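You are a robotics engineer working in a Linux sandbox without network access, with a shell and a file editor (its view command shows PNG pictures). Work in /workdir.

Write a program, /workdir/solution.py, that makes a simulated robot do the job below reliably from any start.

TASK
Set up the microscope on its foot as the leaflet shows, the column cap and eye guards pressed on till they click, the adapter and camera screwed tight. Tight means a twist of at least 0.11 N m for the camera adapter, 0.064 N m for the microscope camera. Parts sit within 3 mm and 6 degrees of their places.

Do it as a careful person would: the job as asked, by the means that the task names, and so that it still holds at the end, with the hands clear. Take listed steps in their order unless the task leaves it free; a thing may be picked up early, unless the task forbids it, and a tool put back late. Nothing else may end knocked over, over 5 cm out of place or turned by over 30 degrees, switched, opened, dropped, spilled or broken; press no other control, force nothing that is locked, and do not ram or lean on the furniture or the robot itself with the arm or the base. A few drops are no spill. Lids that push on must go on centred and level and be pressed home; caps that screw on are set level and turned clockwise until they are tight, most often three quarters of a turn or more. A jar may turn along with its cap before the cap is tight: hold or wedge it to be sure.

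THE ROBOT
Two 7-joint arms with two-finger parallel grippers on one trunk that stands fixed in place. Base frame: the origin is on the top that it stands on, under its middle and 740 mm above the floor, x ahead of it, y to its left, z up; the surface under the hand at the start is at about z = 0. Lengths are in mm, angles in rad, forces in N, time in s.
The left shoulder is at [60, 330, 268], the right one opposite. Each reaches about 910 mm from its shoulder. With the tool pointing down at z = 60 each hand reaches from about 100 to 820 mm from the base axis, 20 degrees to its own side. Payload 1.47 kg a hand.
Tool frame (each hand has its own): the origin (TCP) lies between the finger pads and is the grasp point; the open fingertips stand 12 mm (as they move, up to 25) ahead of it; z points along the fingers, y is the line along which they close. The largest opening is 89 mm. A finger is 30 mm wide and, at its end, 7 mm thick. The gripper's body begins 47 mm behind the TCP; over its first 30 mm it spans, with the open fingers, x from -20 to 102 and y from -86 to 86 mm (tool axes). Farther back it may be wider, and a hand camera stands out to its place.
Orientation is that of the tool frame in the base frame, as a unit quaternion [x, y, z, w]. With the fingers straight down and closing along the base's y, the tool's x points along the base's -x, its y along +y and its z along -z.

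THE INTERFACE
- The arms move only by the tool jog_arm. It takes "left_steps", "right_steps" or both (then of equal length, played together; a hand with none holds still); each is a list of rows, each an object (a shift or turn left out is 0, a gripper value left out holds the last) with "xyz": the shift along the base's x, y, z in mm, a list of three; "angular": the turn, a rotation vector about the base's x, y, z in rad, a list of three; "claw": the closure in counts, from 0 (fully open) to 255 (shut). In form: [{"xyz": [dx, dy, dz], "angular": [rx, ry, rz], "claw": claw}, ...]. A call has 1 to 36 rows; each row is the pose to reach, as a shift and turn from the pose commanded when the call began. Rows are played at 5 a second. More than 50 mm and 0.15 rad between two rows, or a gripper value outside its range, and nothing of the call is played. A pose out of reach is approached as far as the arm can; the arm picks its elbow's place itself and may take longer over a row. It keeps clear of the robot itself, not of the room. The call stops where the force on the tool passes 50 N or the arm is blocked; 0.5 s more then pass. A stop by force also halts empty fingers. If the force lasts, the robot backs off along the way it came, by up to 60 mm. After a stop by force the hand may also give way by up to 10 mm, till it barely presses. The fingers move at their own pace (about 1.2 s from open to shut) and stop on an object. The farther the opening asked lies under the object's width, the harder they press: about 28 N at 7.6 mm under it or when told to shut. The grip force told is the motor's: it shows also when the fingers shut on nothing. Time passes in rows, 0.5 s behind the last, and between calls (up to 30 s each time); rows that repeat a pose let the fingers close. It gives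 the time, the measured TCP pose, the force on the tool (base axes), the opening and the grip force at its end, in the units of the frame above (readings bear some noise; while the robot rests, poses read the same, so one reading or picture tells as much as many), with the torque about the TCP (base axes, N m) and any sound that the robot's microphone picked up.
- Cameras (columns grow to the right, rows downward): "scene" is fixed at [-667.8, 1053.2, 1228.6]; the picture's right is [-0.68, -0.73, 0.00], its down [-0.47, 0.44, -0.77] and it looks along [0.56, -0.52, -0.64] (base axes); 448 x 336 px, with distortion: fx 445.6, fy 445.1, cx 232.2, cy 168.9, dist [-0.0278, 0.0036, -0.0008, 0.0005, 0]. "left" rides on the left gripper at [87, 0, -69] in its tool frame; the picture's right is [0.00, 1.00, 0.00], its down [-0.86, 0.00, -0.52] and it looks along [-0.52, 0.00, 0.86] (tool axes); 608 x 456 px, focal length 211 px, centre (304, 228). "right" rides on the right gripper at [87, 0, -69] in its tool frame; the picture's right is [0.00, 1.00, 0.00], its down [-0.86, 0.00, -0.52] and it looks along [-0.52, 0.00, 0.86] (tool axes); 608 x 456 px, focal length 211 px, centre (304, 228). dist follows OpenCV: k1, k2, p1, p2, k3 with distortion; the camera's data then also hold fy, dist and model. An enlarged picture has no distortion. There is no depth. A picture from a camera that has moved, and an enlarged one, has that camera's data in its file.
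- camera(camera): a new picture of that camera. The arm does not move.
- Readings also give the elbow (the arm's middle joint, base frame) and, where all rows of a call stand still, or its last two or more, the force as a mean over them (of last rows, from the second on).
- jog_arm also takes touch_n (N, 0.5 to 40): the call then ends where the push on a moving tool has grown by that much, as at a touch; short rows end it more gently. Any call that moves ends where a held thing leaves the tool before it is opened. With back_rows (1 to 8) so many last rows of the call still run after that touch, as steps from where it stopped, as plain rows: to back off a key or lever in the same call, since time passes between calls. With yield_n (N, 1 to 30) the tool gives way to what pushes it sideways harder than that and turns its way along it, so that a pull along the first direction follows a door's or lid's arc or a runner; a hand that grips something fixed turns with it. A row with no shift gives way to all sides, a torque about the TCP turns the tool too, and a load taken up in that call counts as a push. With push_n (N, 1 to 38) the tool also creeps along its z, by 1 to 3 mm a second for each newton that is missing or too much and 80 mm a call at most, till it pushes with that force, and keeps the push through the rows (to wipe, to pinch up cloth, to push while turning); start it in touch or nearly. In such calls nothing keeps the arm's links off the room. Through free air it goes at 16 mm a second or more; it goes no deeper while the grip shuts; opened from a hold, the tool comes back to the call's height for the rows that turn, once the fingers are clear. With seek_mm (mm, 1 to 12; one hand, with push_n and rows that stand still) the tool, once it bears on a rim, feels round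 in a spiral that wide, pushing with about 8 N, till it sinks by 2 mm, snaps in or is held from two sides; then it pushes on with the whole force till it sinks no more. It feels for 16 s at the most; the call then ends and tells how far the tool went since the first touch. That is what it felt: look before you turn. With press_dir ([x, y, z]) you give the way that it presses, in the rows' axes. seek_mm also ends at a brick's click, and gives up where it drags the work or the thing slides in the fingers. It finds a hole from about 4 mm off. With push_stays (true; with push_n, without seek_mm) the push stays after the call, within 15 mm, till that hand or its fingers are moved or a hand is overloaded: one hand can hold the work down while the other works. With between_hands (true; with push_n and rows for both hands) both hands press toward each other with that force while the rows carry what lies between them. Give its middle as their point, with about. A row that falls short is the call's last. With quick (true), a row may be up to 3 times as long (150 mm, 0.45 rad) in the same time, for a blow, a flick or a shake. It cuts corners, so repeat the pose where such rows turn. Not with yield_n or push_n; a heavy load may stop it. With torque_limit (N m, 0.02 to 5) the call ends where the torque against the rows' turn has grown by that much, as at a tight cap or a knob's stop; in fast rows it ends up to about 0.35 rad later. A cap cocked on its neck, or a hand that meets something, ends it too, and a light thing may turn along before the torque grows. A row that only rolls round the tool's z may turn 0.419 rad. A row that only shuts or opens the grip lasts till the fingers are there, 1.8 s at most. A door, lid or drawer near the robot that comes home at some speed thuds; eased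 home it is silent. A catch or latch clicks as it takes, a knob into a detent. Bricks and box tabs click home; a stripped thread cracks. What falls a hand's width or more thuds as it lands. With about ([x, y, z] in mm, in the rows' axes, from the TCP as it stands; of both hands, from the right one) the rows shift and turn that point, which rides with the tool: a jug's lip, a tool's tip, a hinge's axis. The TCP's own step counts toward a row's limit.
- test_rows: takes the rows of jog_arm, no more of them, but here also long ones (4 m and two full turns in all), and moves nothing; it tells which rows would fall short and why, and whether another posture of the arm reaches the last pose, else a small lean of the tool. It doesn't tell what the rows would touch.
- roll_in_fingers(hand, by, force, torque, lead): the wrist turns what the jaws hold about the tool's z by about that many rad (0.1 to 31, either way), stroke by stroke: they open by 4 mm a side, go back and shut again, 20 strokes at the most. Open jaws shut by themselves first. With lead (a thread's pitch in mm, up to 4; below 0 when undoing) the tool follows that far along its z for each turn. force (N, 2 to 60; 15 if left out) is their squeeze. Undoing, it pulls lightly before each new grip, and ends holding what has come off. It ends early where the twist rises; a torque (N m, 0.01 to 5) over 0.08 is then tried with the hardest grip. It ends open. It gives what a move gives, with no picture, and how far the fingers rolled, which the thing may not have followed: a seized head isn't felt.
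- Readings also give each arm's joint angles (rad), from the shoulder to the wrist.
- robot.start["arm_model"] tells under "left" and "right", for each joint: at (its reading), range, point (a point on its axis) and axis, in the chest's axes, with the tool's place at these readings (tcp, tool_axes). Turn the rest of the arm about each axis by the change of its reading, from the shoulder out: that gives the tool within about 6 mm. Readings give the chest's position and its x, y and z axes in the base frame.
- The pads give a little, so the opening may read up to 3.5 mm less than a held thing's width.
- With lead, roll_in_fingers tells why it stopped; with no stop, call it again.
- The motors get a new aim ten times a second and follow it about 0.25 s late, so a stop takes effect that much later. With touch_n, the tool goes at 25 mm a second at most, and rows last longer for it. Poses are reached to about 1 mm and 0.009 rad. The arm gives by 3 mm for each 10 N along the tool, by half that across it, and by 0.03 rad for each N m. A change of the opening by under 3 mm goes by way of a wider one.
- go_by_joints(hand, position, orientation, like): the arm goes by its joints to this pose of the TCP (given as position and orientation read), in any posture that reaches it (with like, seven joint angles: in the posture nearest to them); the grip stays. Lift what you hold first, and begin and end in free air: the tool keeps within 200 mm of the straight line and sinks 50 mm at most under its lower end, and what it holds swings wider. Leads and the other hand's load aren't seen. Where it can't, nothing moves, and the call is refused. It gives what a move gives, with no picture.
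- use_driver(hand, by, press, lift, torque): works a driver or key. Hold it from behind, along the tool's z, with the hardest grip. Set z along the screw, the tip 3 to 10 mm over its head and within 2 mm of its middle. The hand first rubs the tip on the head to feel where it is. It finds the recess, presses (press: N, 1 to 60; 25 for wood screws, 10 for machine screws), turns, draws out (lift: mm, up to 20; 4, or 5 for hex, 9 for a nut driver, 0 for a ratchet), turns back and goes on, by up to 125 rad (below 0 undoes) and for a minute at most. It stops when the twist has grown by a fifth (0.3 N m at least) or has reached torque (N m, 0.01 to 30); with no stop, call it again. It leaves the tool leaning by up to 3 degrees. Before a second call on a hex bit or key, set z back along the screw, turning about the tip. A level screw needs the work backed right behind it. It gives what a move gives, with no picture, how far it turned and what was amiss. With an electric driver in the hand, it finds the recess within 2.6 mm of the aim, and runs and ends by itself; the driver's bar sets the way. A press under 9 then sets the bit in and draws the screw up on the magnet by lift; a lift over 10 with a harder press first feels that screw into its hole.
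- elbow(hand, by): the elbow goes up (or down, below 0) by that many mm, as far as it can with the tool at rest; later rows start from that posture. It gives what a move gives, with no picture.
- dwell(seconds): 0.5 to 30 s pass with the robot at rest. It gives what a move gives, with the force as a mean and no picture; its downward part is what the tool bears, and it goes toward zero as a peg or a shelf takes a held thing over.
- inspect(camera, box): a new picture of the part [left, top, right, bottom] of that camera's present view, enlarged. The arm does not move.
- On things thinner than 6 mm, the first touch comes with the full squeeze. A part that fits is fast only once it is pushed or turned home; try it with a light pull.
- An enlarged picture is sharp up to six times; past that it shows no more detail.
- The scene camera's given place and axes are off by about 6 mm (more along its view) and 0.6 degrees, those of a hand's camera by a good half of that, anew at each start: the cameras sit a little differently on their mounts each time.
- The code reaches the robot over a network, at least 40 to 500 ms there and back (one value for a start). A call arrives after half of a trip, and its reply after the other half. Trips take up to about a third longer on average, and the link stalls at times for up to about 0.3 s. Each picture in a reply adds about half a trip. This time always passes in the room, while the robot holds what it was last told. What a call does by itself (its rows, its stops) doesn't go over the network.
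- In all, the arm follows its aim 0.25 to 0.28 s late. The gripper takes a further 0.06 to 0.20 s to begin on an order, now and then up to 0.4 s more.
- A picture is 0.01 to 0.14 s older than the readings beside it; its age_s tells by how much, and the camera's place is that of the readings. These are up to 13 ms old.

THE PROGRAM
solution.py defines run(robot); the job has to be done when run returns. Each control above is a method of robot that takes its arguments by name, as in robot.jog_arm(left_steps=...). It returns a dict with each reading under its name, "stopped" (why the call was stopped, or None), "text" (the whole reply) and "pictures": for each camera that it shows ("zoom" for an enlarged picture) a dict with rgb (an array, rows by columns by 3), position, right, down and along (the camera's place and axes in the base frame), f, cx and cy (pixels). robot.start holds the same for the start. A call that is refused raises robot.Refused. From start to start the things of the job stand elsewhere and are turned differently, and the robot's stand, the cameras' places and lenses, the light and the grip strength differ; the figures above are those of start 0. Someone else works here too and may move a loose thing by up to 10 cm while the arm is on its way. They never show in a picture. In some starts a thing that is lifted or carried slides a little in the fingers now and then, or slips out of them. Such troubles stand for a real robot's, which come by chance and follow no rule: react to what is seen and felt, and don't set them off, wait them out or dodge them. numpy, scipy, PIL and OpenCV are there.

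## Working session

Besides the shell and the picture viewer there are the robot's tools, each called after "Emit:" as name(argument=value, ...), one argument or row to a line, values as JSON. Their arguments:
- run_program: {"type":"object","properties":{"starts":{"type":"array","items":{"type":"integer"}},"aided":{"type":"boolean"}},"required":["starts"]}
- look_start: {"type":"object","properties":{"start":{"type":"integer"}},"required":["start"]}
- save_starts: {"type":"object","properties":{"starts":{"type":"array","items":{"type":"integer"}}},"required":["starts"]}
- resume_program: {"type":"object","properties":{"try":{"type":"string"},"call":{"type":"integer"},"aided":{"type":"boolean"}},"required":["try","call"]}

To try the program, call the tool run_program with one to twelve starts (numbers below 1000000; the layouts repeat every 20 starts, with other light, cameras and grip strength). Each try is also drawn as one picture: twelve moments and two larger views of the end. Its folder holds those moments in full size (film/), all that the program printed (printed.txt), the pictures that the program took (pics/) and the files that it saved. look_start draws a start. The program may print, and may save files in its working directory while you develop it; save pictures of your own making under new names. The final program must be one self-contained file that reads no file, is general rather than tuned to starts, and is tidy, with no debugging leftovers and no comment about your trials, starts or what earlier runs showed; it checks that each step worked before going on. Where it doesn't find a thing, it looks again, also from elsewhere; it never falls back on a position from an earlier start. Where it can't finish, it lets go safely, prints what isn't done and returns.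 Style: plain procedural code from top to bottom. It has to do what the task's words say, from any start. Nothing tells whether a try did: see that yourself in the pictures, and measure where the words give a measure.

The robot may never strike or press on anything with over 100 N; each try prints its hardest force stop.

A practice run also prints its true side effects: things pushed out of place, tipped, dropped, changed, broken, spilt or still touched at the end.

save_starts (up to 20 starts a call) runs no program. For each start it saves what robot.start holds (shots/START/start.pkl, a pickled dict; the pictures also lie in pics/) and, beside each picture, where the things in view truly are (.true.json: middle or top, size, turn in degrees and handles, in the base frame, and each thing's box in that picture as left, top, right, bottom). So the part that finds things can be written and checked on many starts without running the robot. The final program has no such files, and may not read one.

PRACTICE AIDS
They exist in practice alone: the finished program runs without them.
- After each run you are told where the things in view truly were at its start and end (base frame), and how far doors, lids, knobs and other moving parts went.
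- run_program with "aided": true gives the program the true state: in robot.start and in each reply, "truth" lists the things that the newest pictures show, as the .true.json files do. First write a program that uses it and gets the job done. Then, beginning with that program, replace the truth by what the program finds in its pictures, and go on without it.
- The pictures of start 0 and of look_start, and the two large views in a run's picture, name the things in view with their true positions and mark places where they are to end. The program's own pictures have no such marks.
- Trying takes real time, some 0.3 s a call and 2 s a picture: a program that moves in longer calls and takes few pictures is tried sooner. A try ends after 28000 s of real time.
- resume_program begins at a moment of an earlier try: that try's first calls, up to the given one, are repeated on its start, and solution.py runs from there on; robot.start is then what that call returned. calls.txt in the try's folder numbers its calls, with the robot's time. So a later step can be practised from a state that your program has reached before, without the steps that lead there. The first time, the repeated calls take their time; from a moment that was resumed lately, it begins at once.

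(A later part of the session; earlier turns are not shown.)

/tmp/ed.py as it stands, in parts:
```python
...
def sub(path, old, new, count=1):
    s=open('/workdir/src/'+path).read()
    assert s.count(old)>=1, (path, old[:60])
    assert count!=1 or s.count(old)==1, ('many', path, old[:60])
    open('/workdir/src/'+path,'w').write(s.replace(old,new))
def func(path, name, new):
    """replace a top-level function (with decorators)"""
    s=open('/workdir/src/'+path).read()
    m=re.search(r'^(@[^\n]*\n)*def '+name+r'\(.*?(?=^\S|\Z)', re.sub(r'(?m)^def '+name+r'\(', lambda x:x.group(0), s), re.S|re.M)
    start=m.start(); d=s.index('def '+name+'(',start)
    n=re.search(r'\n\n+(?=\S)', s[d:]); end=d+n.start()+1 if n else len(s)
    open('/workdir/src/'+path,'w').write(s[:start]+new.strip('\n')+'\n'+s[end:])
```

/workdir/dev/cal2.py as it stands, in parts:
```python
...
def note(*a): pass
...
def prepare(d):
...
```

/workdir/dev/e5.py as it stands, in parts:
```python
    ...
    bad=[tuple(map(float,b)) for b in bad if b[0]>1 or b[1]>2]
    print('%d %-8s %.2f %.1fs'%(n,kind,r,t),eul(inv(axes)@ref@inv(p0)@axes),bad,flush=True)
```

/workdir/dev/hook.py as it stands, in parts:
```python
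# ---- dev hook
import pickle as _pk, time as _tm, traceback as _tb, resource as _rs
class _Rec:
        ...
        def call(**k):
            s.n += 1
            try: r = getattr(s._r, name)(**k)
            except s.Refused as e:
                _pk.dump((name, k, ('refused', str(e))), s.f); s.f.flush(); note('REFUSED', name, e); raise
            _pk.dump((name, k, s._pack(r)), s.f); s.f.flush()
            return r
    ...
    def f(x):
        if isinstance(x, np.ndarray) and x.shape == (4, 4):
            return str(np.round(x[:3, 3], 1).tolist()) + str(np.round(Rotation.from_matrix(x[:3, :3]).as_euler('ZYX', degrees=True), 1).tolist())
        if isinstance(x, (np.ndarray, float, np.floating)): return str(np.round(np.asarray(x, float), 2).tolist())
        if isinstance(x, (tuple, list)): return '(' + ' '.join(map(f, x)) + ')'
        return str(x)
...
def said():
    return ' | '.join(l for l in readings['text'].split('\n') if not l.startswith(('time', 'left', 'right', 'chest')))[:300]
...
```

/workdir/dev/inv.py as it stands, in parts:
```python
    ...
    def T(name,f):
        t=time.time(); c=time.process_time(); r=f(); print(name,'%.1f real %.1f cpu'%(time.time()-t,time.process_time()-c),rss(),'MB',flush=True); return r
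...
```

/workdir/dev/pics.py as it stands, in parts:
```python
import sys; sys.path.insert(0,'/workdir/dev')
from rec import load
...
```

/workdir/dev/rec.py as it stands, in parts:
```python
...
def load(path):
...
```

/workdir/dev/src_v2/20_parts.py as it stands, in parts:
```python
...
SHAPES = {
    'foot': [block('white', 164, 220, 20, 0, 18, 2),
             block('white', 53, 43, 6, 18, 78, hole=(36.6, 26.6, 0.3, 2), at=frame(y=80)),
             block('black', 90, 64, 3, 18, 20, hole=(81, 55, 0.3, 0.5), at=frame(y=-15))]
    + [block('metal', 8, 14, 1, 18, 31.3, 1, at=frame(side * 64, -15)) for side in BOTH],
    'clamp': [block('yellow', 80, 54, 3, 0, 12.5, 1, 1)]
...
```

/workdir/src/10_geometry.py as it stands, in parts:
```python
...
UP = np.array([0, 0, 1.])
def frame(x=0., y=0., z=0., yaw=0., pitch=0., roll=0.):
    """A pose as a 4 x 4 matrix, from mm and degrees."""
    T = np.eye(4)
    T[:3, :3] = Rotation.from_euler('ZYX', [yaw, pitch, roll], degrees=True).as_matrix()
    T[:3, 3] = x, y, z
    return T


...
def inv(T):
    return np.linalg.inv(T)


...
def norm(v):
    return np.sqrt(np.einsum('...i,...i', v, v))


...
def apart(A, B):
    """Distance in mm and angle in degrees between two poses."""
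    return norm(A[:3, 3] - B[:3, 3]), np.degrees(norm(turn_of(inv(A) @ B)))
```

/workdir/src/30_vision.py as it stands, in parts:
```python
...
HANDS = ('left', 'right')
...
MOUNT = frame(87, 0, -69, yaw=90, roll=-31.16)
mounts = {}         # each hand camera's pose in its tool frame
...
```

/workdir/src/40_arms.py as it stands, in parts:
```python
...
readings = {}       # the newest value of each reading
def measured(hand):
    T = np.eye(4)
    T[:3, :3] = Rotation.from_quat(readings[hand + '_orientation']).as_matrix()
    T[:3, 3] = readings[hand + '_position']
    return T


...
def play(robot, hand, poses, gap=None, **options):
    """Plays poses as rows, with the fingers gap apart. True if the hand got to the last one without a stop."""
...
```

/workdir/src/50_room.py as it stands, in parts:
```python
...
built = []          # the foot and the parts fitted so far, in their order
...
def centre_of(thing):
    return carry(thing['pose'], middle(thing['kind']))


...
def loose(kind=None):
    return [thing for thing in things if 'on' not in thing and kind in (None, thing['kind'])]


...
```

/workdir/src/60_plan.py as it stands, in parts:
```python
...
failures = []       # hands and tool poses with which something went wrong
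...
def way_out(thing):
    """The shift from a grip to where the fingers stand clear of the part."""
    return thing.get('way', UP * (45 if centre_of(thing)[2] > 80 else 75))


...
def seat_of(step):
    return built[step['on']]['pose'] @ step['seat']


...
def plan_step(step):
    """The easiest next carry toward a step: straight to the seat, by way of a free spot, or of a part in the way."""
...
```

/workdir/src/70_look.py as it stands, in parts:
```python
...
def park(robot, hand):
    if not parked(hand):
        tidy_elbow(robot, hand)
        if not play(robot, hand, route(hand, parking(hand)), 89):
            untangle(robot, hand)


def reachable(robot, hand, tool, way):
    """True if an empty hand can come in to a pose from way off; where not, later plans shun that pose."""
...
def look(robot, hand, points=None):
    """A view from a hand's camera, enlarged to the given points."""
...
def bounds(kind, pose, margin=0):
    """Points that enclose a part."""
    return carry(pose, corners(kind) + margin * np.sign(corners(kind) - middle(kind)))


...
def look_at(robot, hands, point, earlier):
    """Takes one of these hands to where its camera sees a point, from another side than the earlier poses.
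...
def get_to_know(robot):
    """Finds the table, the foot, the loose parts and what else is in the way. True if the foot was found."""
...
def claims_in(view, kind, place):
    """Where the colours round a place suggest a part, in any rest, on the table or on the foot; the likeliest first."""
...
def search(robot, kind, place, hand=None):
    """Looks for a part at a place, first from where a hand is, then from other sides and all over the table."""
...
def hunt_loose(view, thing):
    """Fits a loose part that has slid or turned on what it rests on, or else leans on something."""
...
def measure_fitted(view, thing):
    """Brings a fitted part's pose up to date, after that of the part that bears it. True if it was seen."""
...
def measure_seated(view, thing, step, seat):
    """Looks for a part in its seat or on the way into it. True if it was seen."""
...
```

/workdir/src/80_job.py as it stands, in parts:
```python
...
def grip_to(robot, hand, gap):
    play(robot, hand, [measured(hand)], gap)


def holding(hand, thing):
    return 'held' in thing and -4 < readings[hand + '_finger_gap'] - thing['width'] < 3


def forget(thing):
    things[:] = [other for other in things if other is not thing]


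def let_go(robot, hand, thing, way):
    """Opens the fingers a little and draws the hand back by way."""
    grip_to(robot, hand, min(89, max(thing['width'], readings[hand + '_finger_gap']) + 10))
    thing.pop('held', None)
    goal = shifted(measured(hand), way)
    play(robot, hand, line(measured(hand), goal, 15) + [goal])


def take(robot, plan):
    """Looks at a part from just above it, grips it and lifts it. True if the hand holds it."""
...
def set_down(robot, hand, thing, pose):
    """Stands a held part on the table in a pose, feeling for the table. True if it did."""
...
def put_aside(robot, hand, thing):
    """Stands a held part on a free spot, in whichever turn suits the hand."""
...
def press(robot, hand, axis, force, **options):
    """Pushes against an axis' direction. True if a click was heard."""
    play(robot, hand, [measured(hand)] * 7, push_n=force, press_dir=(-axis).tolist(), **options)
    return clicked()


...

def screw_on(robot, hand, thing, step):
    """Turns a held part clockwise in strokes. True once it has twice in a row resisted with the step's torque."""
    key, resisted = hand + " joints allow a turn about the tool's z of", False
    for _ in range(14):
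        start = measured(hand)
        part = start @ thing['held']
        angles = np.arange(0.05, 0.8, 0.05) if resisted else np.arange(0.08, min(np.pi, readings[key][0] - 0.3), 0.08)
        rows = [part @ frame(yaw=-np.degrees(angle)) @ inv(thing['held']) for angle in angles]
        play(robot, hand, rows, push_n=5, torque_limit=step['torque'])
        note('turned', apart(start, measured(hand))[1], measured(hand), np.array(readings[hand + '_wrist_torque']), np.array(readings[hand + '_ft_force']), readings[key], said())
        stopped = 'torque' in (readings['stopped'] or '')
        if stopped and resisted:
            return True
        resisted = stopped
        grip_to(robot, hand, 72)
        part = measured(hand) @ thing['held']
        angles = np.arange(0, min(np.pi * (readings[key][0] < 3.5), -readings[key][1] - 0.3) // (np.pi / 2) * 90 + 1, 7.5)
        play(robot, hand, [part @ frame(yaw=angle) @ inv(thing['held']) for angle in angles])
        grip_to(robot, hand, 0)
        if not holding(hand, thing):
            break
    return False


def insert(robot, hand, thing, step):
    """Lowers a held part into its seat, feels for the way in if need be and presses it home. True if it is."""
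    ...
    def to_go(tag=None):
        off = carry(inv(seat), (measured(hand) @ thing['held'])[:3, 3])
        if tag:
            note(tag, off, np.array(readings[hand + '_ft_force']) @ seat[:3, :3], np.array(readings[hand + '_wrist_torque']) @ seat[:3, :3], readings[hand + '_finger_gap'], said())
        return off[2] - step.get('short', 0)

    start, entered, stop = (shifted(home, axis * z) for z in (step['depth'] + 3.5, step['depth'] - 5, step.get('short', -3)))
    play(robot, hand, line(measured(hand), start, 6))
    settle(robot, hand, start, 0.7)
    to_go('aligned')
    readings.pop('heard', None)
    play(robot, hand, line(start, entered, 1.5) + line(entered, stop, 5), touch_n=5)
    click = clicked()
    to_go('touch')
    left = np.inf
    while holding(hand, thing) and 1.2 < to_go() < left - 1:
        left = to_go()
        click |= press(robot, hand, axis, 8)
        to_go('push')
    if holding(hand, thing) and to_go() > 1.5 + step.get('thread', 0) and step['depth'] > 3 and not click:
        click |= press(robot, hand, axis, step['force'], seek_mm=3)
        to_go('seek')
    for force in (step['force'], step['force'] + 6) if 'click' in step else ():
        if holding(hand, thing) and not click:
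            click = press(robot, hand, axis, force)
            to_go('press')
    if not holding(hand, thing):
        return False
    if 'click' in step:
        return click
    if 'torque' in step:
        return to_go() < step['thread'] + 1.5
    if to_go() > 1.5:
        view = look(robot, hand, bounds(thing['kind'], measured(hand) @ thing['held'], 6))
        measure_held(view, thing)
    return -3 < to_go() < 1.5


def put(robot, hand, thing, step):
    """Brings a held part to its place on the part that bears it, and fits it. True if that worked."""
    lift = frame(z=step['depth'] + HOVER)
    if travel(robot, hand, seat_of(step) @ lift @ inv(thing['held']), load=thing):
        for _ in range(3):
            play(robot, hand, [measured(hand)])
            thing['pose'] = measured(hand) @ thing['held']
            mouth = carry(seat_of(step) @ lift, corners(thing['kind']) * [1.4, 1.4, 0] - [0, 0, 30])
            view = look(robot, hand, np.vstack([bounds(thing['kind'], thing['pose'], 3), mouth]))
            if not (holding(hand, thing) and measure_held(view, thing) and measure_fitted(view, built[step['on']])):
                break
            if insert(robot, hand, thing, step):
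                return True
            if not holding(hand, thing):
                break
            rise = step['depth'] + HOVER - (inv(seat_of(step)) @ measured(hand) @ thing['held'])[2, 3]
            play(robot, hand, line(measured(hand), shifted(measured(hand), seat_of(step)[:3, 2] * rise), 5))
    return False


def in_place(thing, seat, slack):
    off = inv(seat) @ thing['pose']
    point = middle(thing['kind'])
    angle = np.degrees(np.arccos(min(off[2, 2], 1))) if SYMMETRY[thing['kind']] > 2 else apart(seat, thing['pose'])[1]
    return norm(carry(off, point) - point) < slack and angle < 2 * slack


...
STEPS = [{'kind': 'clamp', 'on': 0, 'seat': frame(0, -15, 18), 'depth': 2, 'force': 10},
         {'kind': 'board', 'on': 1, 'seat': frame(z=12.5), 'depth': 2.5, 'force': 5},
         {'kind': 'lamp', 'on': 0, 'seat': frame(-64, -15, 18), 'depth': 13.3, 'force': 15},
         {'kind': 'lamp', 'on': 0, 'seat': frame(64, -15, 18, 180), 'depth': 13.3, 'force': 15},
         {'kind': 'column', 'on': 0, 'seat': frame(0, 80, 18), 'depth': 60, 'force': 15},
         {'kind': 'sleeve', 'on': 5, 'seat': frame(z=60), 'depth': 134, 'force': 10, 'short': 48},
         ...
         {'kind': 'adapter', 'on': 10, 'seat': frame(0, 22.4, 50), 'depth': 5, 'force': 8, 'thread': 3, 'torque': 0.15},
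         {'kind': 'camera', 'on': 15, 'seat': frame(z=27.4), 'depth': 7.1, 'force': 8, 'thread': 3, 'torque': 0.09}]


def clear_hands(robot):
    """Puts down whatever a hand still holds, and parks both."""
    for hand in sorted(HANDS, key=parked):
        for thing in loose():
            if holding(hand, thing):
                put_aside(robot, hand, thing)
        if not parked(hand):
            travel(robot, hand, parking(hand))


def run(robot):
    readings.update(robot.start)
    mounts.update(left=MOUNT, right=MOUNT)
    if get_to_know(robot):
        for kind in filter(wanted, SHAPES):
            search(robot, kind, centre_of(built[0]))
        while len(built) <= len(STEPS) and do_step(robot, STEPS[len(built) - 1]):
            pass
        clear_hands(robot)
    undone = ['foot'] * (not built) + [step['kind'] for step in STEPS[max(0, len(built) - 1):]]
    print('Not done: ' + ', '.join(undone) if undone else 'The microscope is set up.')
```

```bash
cd /workdir && cat > /tmp/e4.py <<'E'
import sys; sys.path.insert(0,'/workdir/dev')
from ed import *
V='30_vision.py'; P='60_plan.py'; L='70_look.py'; J='80_job.py'; R='50_room.py'
func(J,'screw_on','''
def screw_on(robot, hand, thing, step):
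    """Turns a held part clockwise in strokes. True once its thread has run home and twice resisted with the step's torque."""
    key, resisted, total = hand + " joints allow a turn about the tool's z of", False, 0
    for _ in range(14):
        start = measured(hand)
        part = start @ thing['held']
        angles = np.arange(0.05, 0.8, 0.05) if resisted else np.arange(0.08, min(np.pi, readings[key][0] - 0.3), 0.08)
        rows = [part @ frame(yaw=-np.degrees(angle)) @ inv(thing['held']) for angle in angles]
        play(robot, hand, rows, push_n=5, torque_limit=step['torque'])
        total += apart(start, measured(hand))[1]
        note('turned', apart(start, measured(hand))[1], total, measured(hand), np.array(readings[hand + '_wrist_torque']), np.array(readings[hand + '_ft_force']), readings[key], said())
        stopped = 'torque' in (readings['stopped'] or '')
        if stopped and resisted and total > 270:
            return True
        resisted = stopped
        grip_to(robot, hand, 72)
        part = measured(hand) @ thing['held']
        angles = np.arange(0, min(np.pi * (readings[key][0] < 3.5), -readings[key][1] - 0.3) // (np.pi / 2) * 90 + 1, 7.5)
        play(robot, hand, [part @ frame(yaw=angle) @ inv(thing['held']) for angle in angles])
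        grip_to(robot, hand, 0)
        if not holding(hand, thing):
            break
    return False
''')
sub(J,'''    left = np.inf
    while holding(hand, thing) and 1.2 < to_go() < left - 1:
        left = to_go()
        click |= press(robot, hand, axis, 8)
        to_go('push')
    if holding(hand, thing) and to_go() > 1.5 + step.get('thread', 0) and step['depth'] > 3 and not click:
        click |= press(robot, hand, axis, step['force'], seek_mm=3)
        to_go('seek')
''','''    stalls = 0
    while holding(hand, thing) and not click and to_go() > 1.2 and stalls < 2:
        before = to_go()
        if stalls == 0:
            click = press(robot, hand, axis, 8, **({'yield_n': 1} if step['depth'] - before > 8 and before > 6 else {}))
        elif before > 1.5 + step.get('thread', 0) and step['depth'] > 3:
            click = press(robot, hand, axis, step['force'], seek_mm=3)
        to_go('seek' if stalls else 'push')
        stalls = stalls + 1 if to_go() > before - 1 else 0
''')
sub(J,"seat_of(step)[:3, 2] * rise), 5))\n","seat_of(step)[:3, 2] * rise), 5), yield_n=1)\n")
func(J,'do_step','''
def seated(robot, hand, thing, step, last, slack):
    """Looks at a seat after the hand has left it. None if the part isn't seen there, else whether it sits home."""
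    view = look(robot, hand, np.vstack([bounds(thing['kind'], seat_of(step), 8), bounds(thing['kind'], last)]))
    thing['pose'] = seat_of(step)
    measure_fitted(view, built[step['on']])
    thing['pose'] = seat_of(step)
    return in_place(thing, seat_of(step), slack) if measure_seated(view, thing, step, seat_of(step)) else None


def check_foot(robot):
    """Makes sure that the foot stands where it is thought to, and finds it again if not."""
    foot = built[0]
    hand = look_at(robot, HANDS, centre_of(foot), [])
    if hand and not measure_fitted(look(robot, hand, bounds('foot', foot['pose'], 5)), foot):
        search(robot, 'foot', centre_of(foot), hand)


def next_carry(robot, step):
    """The easiest carry toward a step that the arm can really make, or None."""
    for _ in range(20):
        plan = plan_step(step)
        note('PLAN', step['kind'], plan['cost'], plan.get('hand'), plan.get('tool'), plan.get('relay') and (plan['thing']['kind'], plan['end']))
        if 'hand' not in plan:
            break
        if (reachable(robot, plan['hand'], plan['end'] @ plan['tool'], plan['way_in'])
                and reachable(robot, plan['hand'], plan['start'] @ plan['tool'], way_out(plan['thing']))):
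            return plan
    return None


def carry_out(robot, plan, step):
    """Makes one planned carry and sees what came of it. True if the step's part then sits in its place."""
    hand, thing = plan['hand'], plan['thing']
    fitted = set_down(robot, hand, thing, plan['end']) if plan.get('relay') else put(robot, hand, thing, step)
    if not fitted and holding(hand, thing):
        failures.append((hand, plan['end'] @ plan['tool']))
        put_aside(robot, hand, thing)
        if 'held' not in thing:
            check_foot(robot)
    if 'held' not in thing:
        return False
    last = measured(hand) @ thing['held']
    note('RELEASE' if fitted else 'LOST', last, readings[hand + '_finger_gap'], said())
    let_go(robot, hand, thing, 55 * (seat_of(step)[:3, 2] if fitted else UP))
    if not plan.get('relay') and norm((last - seat_of(step))[:2, 3]) < 60:
        home = seated(robot, hand, thing, step, last, 4 if fitted else 2.5)
        if fitted if 'click' in step or 'torque' in step else home:
            thing['on'] = built[step['on']]
            built.append(thing)
            return True
        if home is not None:
            return False
    forget(thing)
    search(robot, thing['kind'], last[:3, 3], hand)
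    return False


def do_step(robot, step):
    """Fits the part of one step, trying again as things turn out. True if it sits in its place."""
    kind, place, puzzled = step['kind'], centre_of(built[0]), False
    failures.clear()
    for _ in range(12):
        if not loose(kind) and not search(robot, kind, place):
            break
        plan = next_carry(robot, step)
        if plan:
            if take(robot, plan) and carry_out(robot, plan, step):
                return True
        elif puzzled:
            break
        else:
            puzzled, place = True, centre_of(loose(kind)[0])
            forget(loose(kind)[0])
            failures.clear()
            search(robot, kind, place)
    return False
''')
sub(J,"        return to_go() < step['thread'] + 1.5\n","        return to_go() < step['thread'] + 1.5 and screw_on(robot, hand, thing, step)\n")
sub(J,"'seat': frame(z=27.4), 'depth': 7.1","'seat': frame(z=27.4, yaw=-4), 'depth': 7.1")
func(J,'clear_hands','''
def clear_hands(robot):
    """Puts down whatever a hand still holds, and parks both."""
    for hand in sorted(HANDS, key=parked):
        for thing in loose():
            if holding(hand, thing):
                put_aside(robot, hand, thing)
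        park(robot, hand)
''')
func(J,'run','''
def run(robot):
    readings.update(robot.start)
    mounts.update(left=MOUNT, right=MOUNT)
    try:
        if get_to_know(robot):
            for kind in filter(wanted, SHAPES):
                search(robot, kind, centre_of(built[0]))
            while len(built) <= len(STEPS) and do_step(robot, STEPS[len(built) - 1]):
                pass
    except robot.Refused as reason:
        print('The robot refused a call:', reason)
    if built:
        clear_hands(robot)
    undone = ['foot'] * (not built) + [step['kind'] for step in STEPS[max(0, len(built) - 1):]]
    print('Not done: ' + ', '.join(undone) if undone else 'The microscope is set up.')
''')
E
python /tmp/e4.py && sed -i 's/^import pickle as _pk/import warnings as _w; _w.filterwarnings("ignore", "Gimbal")\nimport pickle as _pk/' dev/hook.py && dev/mk.sh && cat > dev/rc.py <<'E'
# offline: replay the wide pictures taken after a loss; usage RUN kind call...
from cal2 import *
import rec
d='runs/'+sys.argv[1]; kind=sys.argv[2]; S,near,V,tr,_,_=prepare(d); C=rec.load(d); idx=[i for i,c in enumerate(C) if c[0]=='inspect']
for a in sys.argv[3:]:
    w,z=map(int,a.split(',')); t=time.time(); v=V[idx.index(w)]
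    cl=claims_in(v,kind,v['tool'][:3,3]); print(a,len(cl),'%.1fs'%(time.time()-t))
    for th in cl[:5]:
        t=time.time(); p,s=hunt_loose(V[idx.index(z)],th); f=lambda T:str(np.round(np.r_[T[:3,3],Rotation.from_matrix(T[:3,:3]).as_euler('ZYX',degrees=True)],1))
        print('  ',f(th['pose']),f(p),'%.2f %.1fs'%(s,time.time()-t))
    print([(x['centre'],x['yaw'],x['tilt']) for x in C[w][2]['truth'] if NAMES.get(x['name'])==kind])
E
python dev/rc.py 019_start44 clamp 65,64 2>&1 | tail; python dev/rc.py 019_start40 board 76,77 | tail; python dev/rc.py 019_start50 clamp 61,62 | tail
```

```text
65,64 11 6.5s
   [ 377.4 -143.5   18.5  109.8    0.     0. ] [ 378.3 -143.8   18.5  110.    -0.     0. ] 0.67 2.3s
   [ 369.3 -162.4   58.5  162.5   89.9   90. ] [ 368.7 -169.3   58.5  146.8   89.9   90. ] 0.35 1.6s
   [ 374.  -144.9   45.5  -79.8   -0.   -90. ] [ 371.6 -145.    43.1  -66.5    8.3 -101.2] 0.51 1.6s
   [ 361.8 -173.2   45.5  -64.8   -0.   -90. ] [ 362.  -174.4   45.5  -64.8   -0.   -90. ] 0.24 0.7s
   [ 351.3 -132.    45.5  -47.4   -0.   -90. ] [ 357.6 -145.2   45.5  -38.8   -0.   -90. ] 0.20 0.9s
[([377.0, -146.0, 30.0], 110.0, 0)]
76,77 11 3.9s
   [374.8 263.2   0.  -87.6   0.    0. ] [375.1 263.1  -0.  -90.4   0.    0. ] 0.88 0.9s
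   [374.1 256.7  12.  -87.6   0.    0. ] [ 3.749e+02  2.618e+02  2.700e+00 -9.040e+01 -1.600e+00 -2.000e-01] 0.88 1.4s
   [314.9  98.6  18.  -78.    0.    0. ] [314.9  98.6  18.  -78.    0.    0. ] 0.00 0.0s
   [278.8 100.8  18.  -72.6   0.    0. ] [278.8 100.8  18.  -72.6   0.    0. ] 0.00 0.0s
   [519.1  99.4   0.  -75.6   0.    0. ] [519.1  99.4   0.  -75.6   0.    0. ] 0.00 0.0s
[([375.0, 263.0, 2.0], -90.0, 0)]
61,62 12 2.9s
   [420.6 434.4  27.    3.   -0.  -90. ] [420.3 445.7  25.3   8.2   4.6 -94.1] 0.62 1.7s
   [429.  473.2   0.   92.4   0.    0. ] [429.5 472.   -0.   93.4   0.    0. ] 0.73 0.7s
   [413.7 425.   40.  160.1  89.9  90. ] [435.1 433.4  35.8 170.6  83.2  80. ] 0.58 1.4s
   [400.6 465.4   0.  107.4   0.    0. ] [399.6 465.5   0.  107.3  -0.   -0. ] 0.19 0.7s
   [457.1 455.9  27.   92.4  -0.  -90. ] [457.1 463.   26.9  92.9  -0.  -90. ] 0.38 1.9s
[([429.0, 473.0, 8.0], 93.0, 0)]
```

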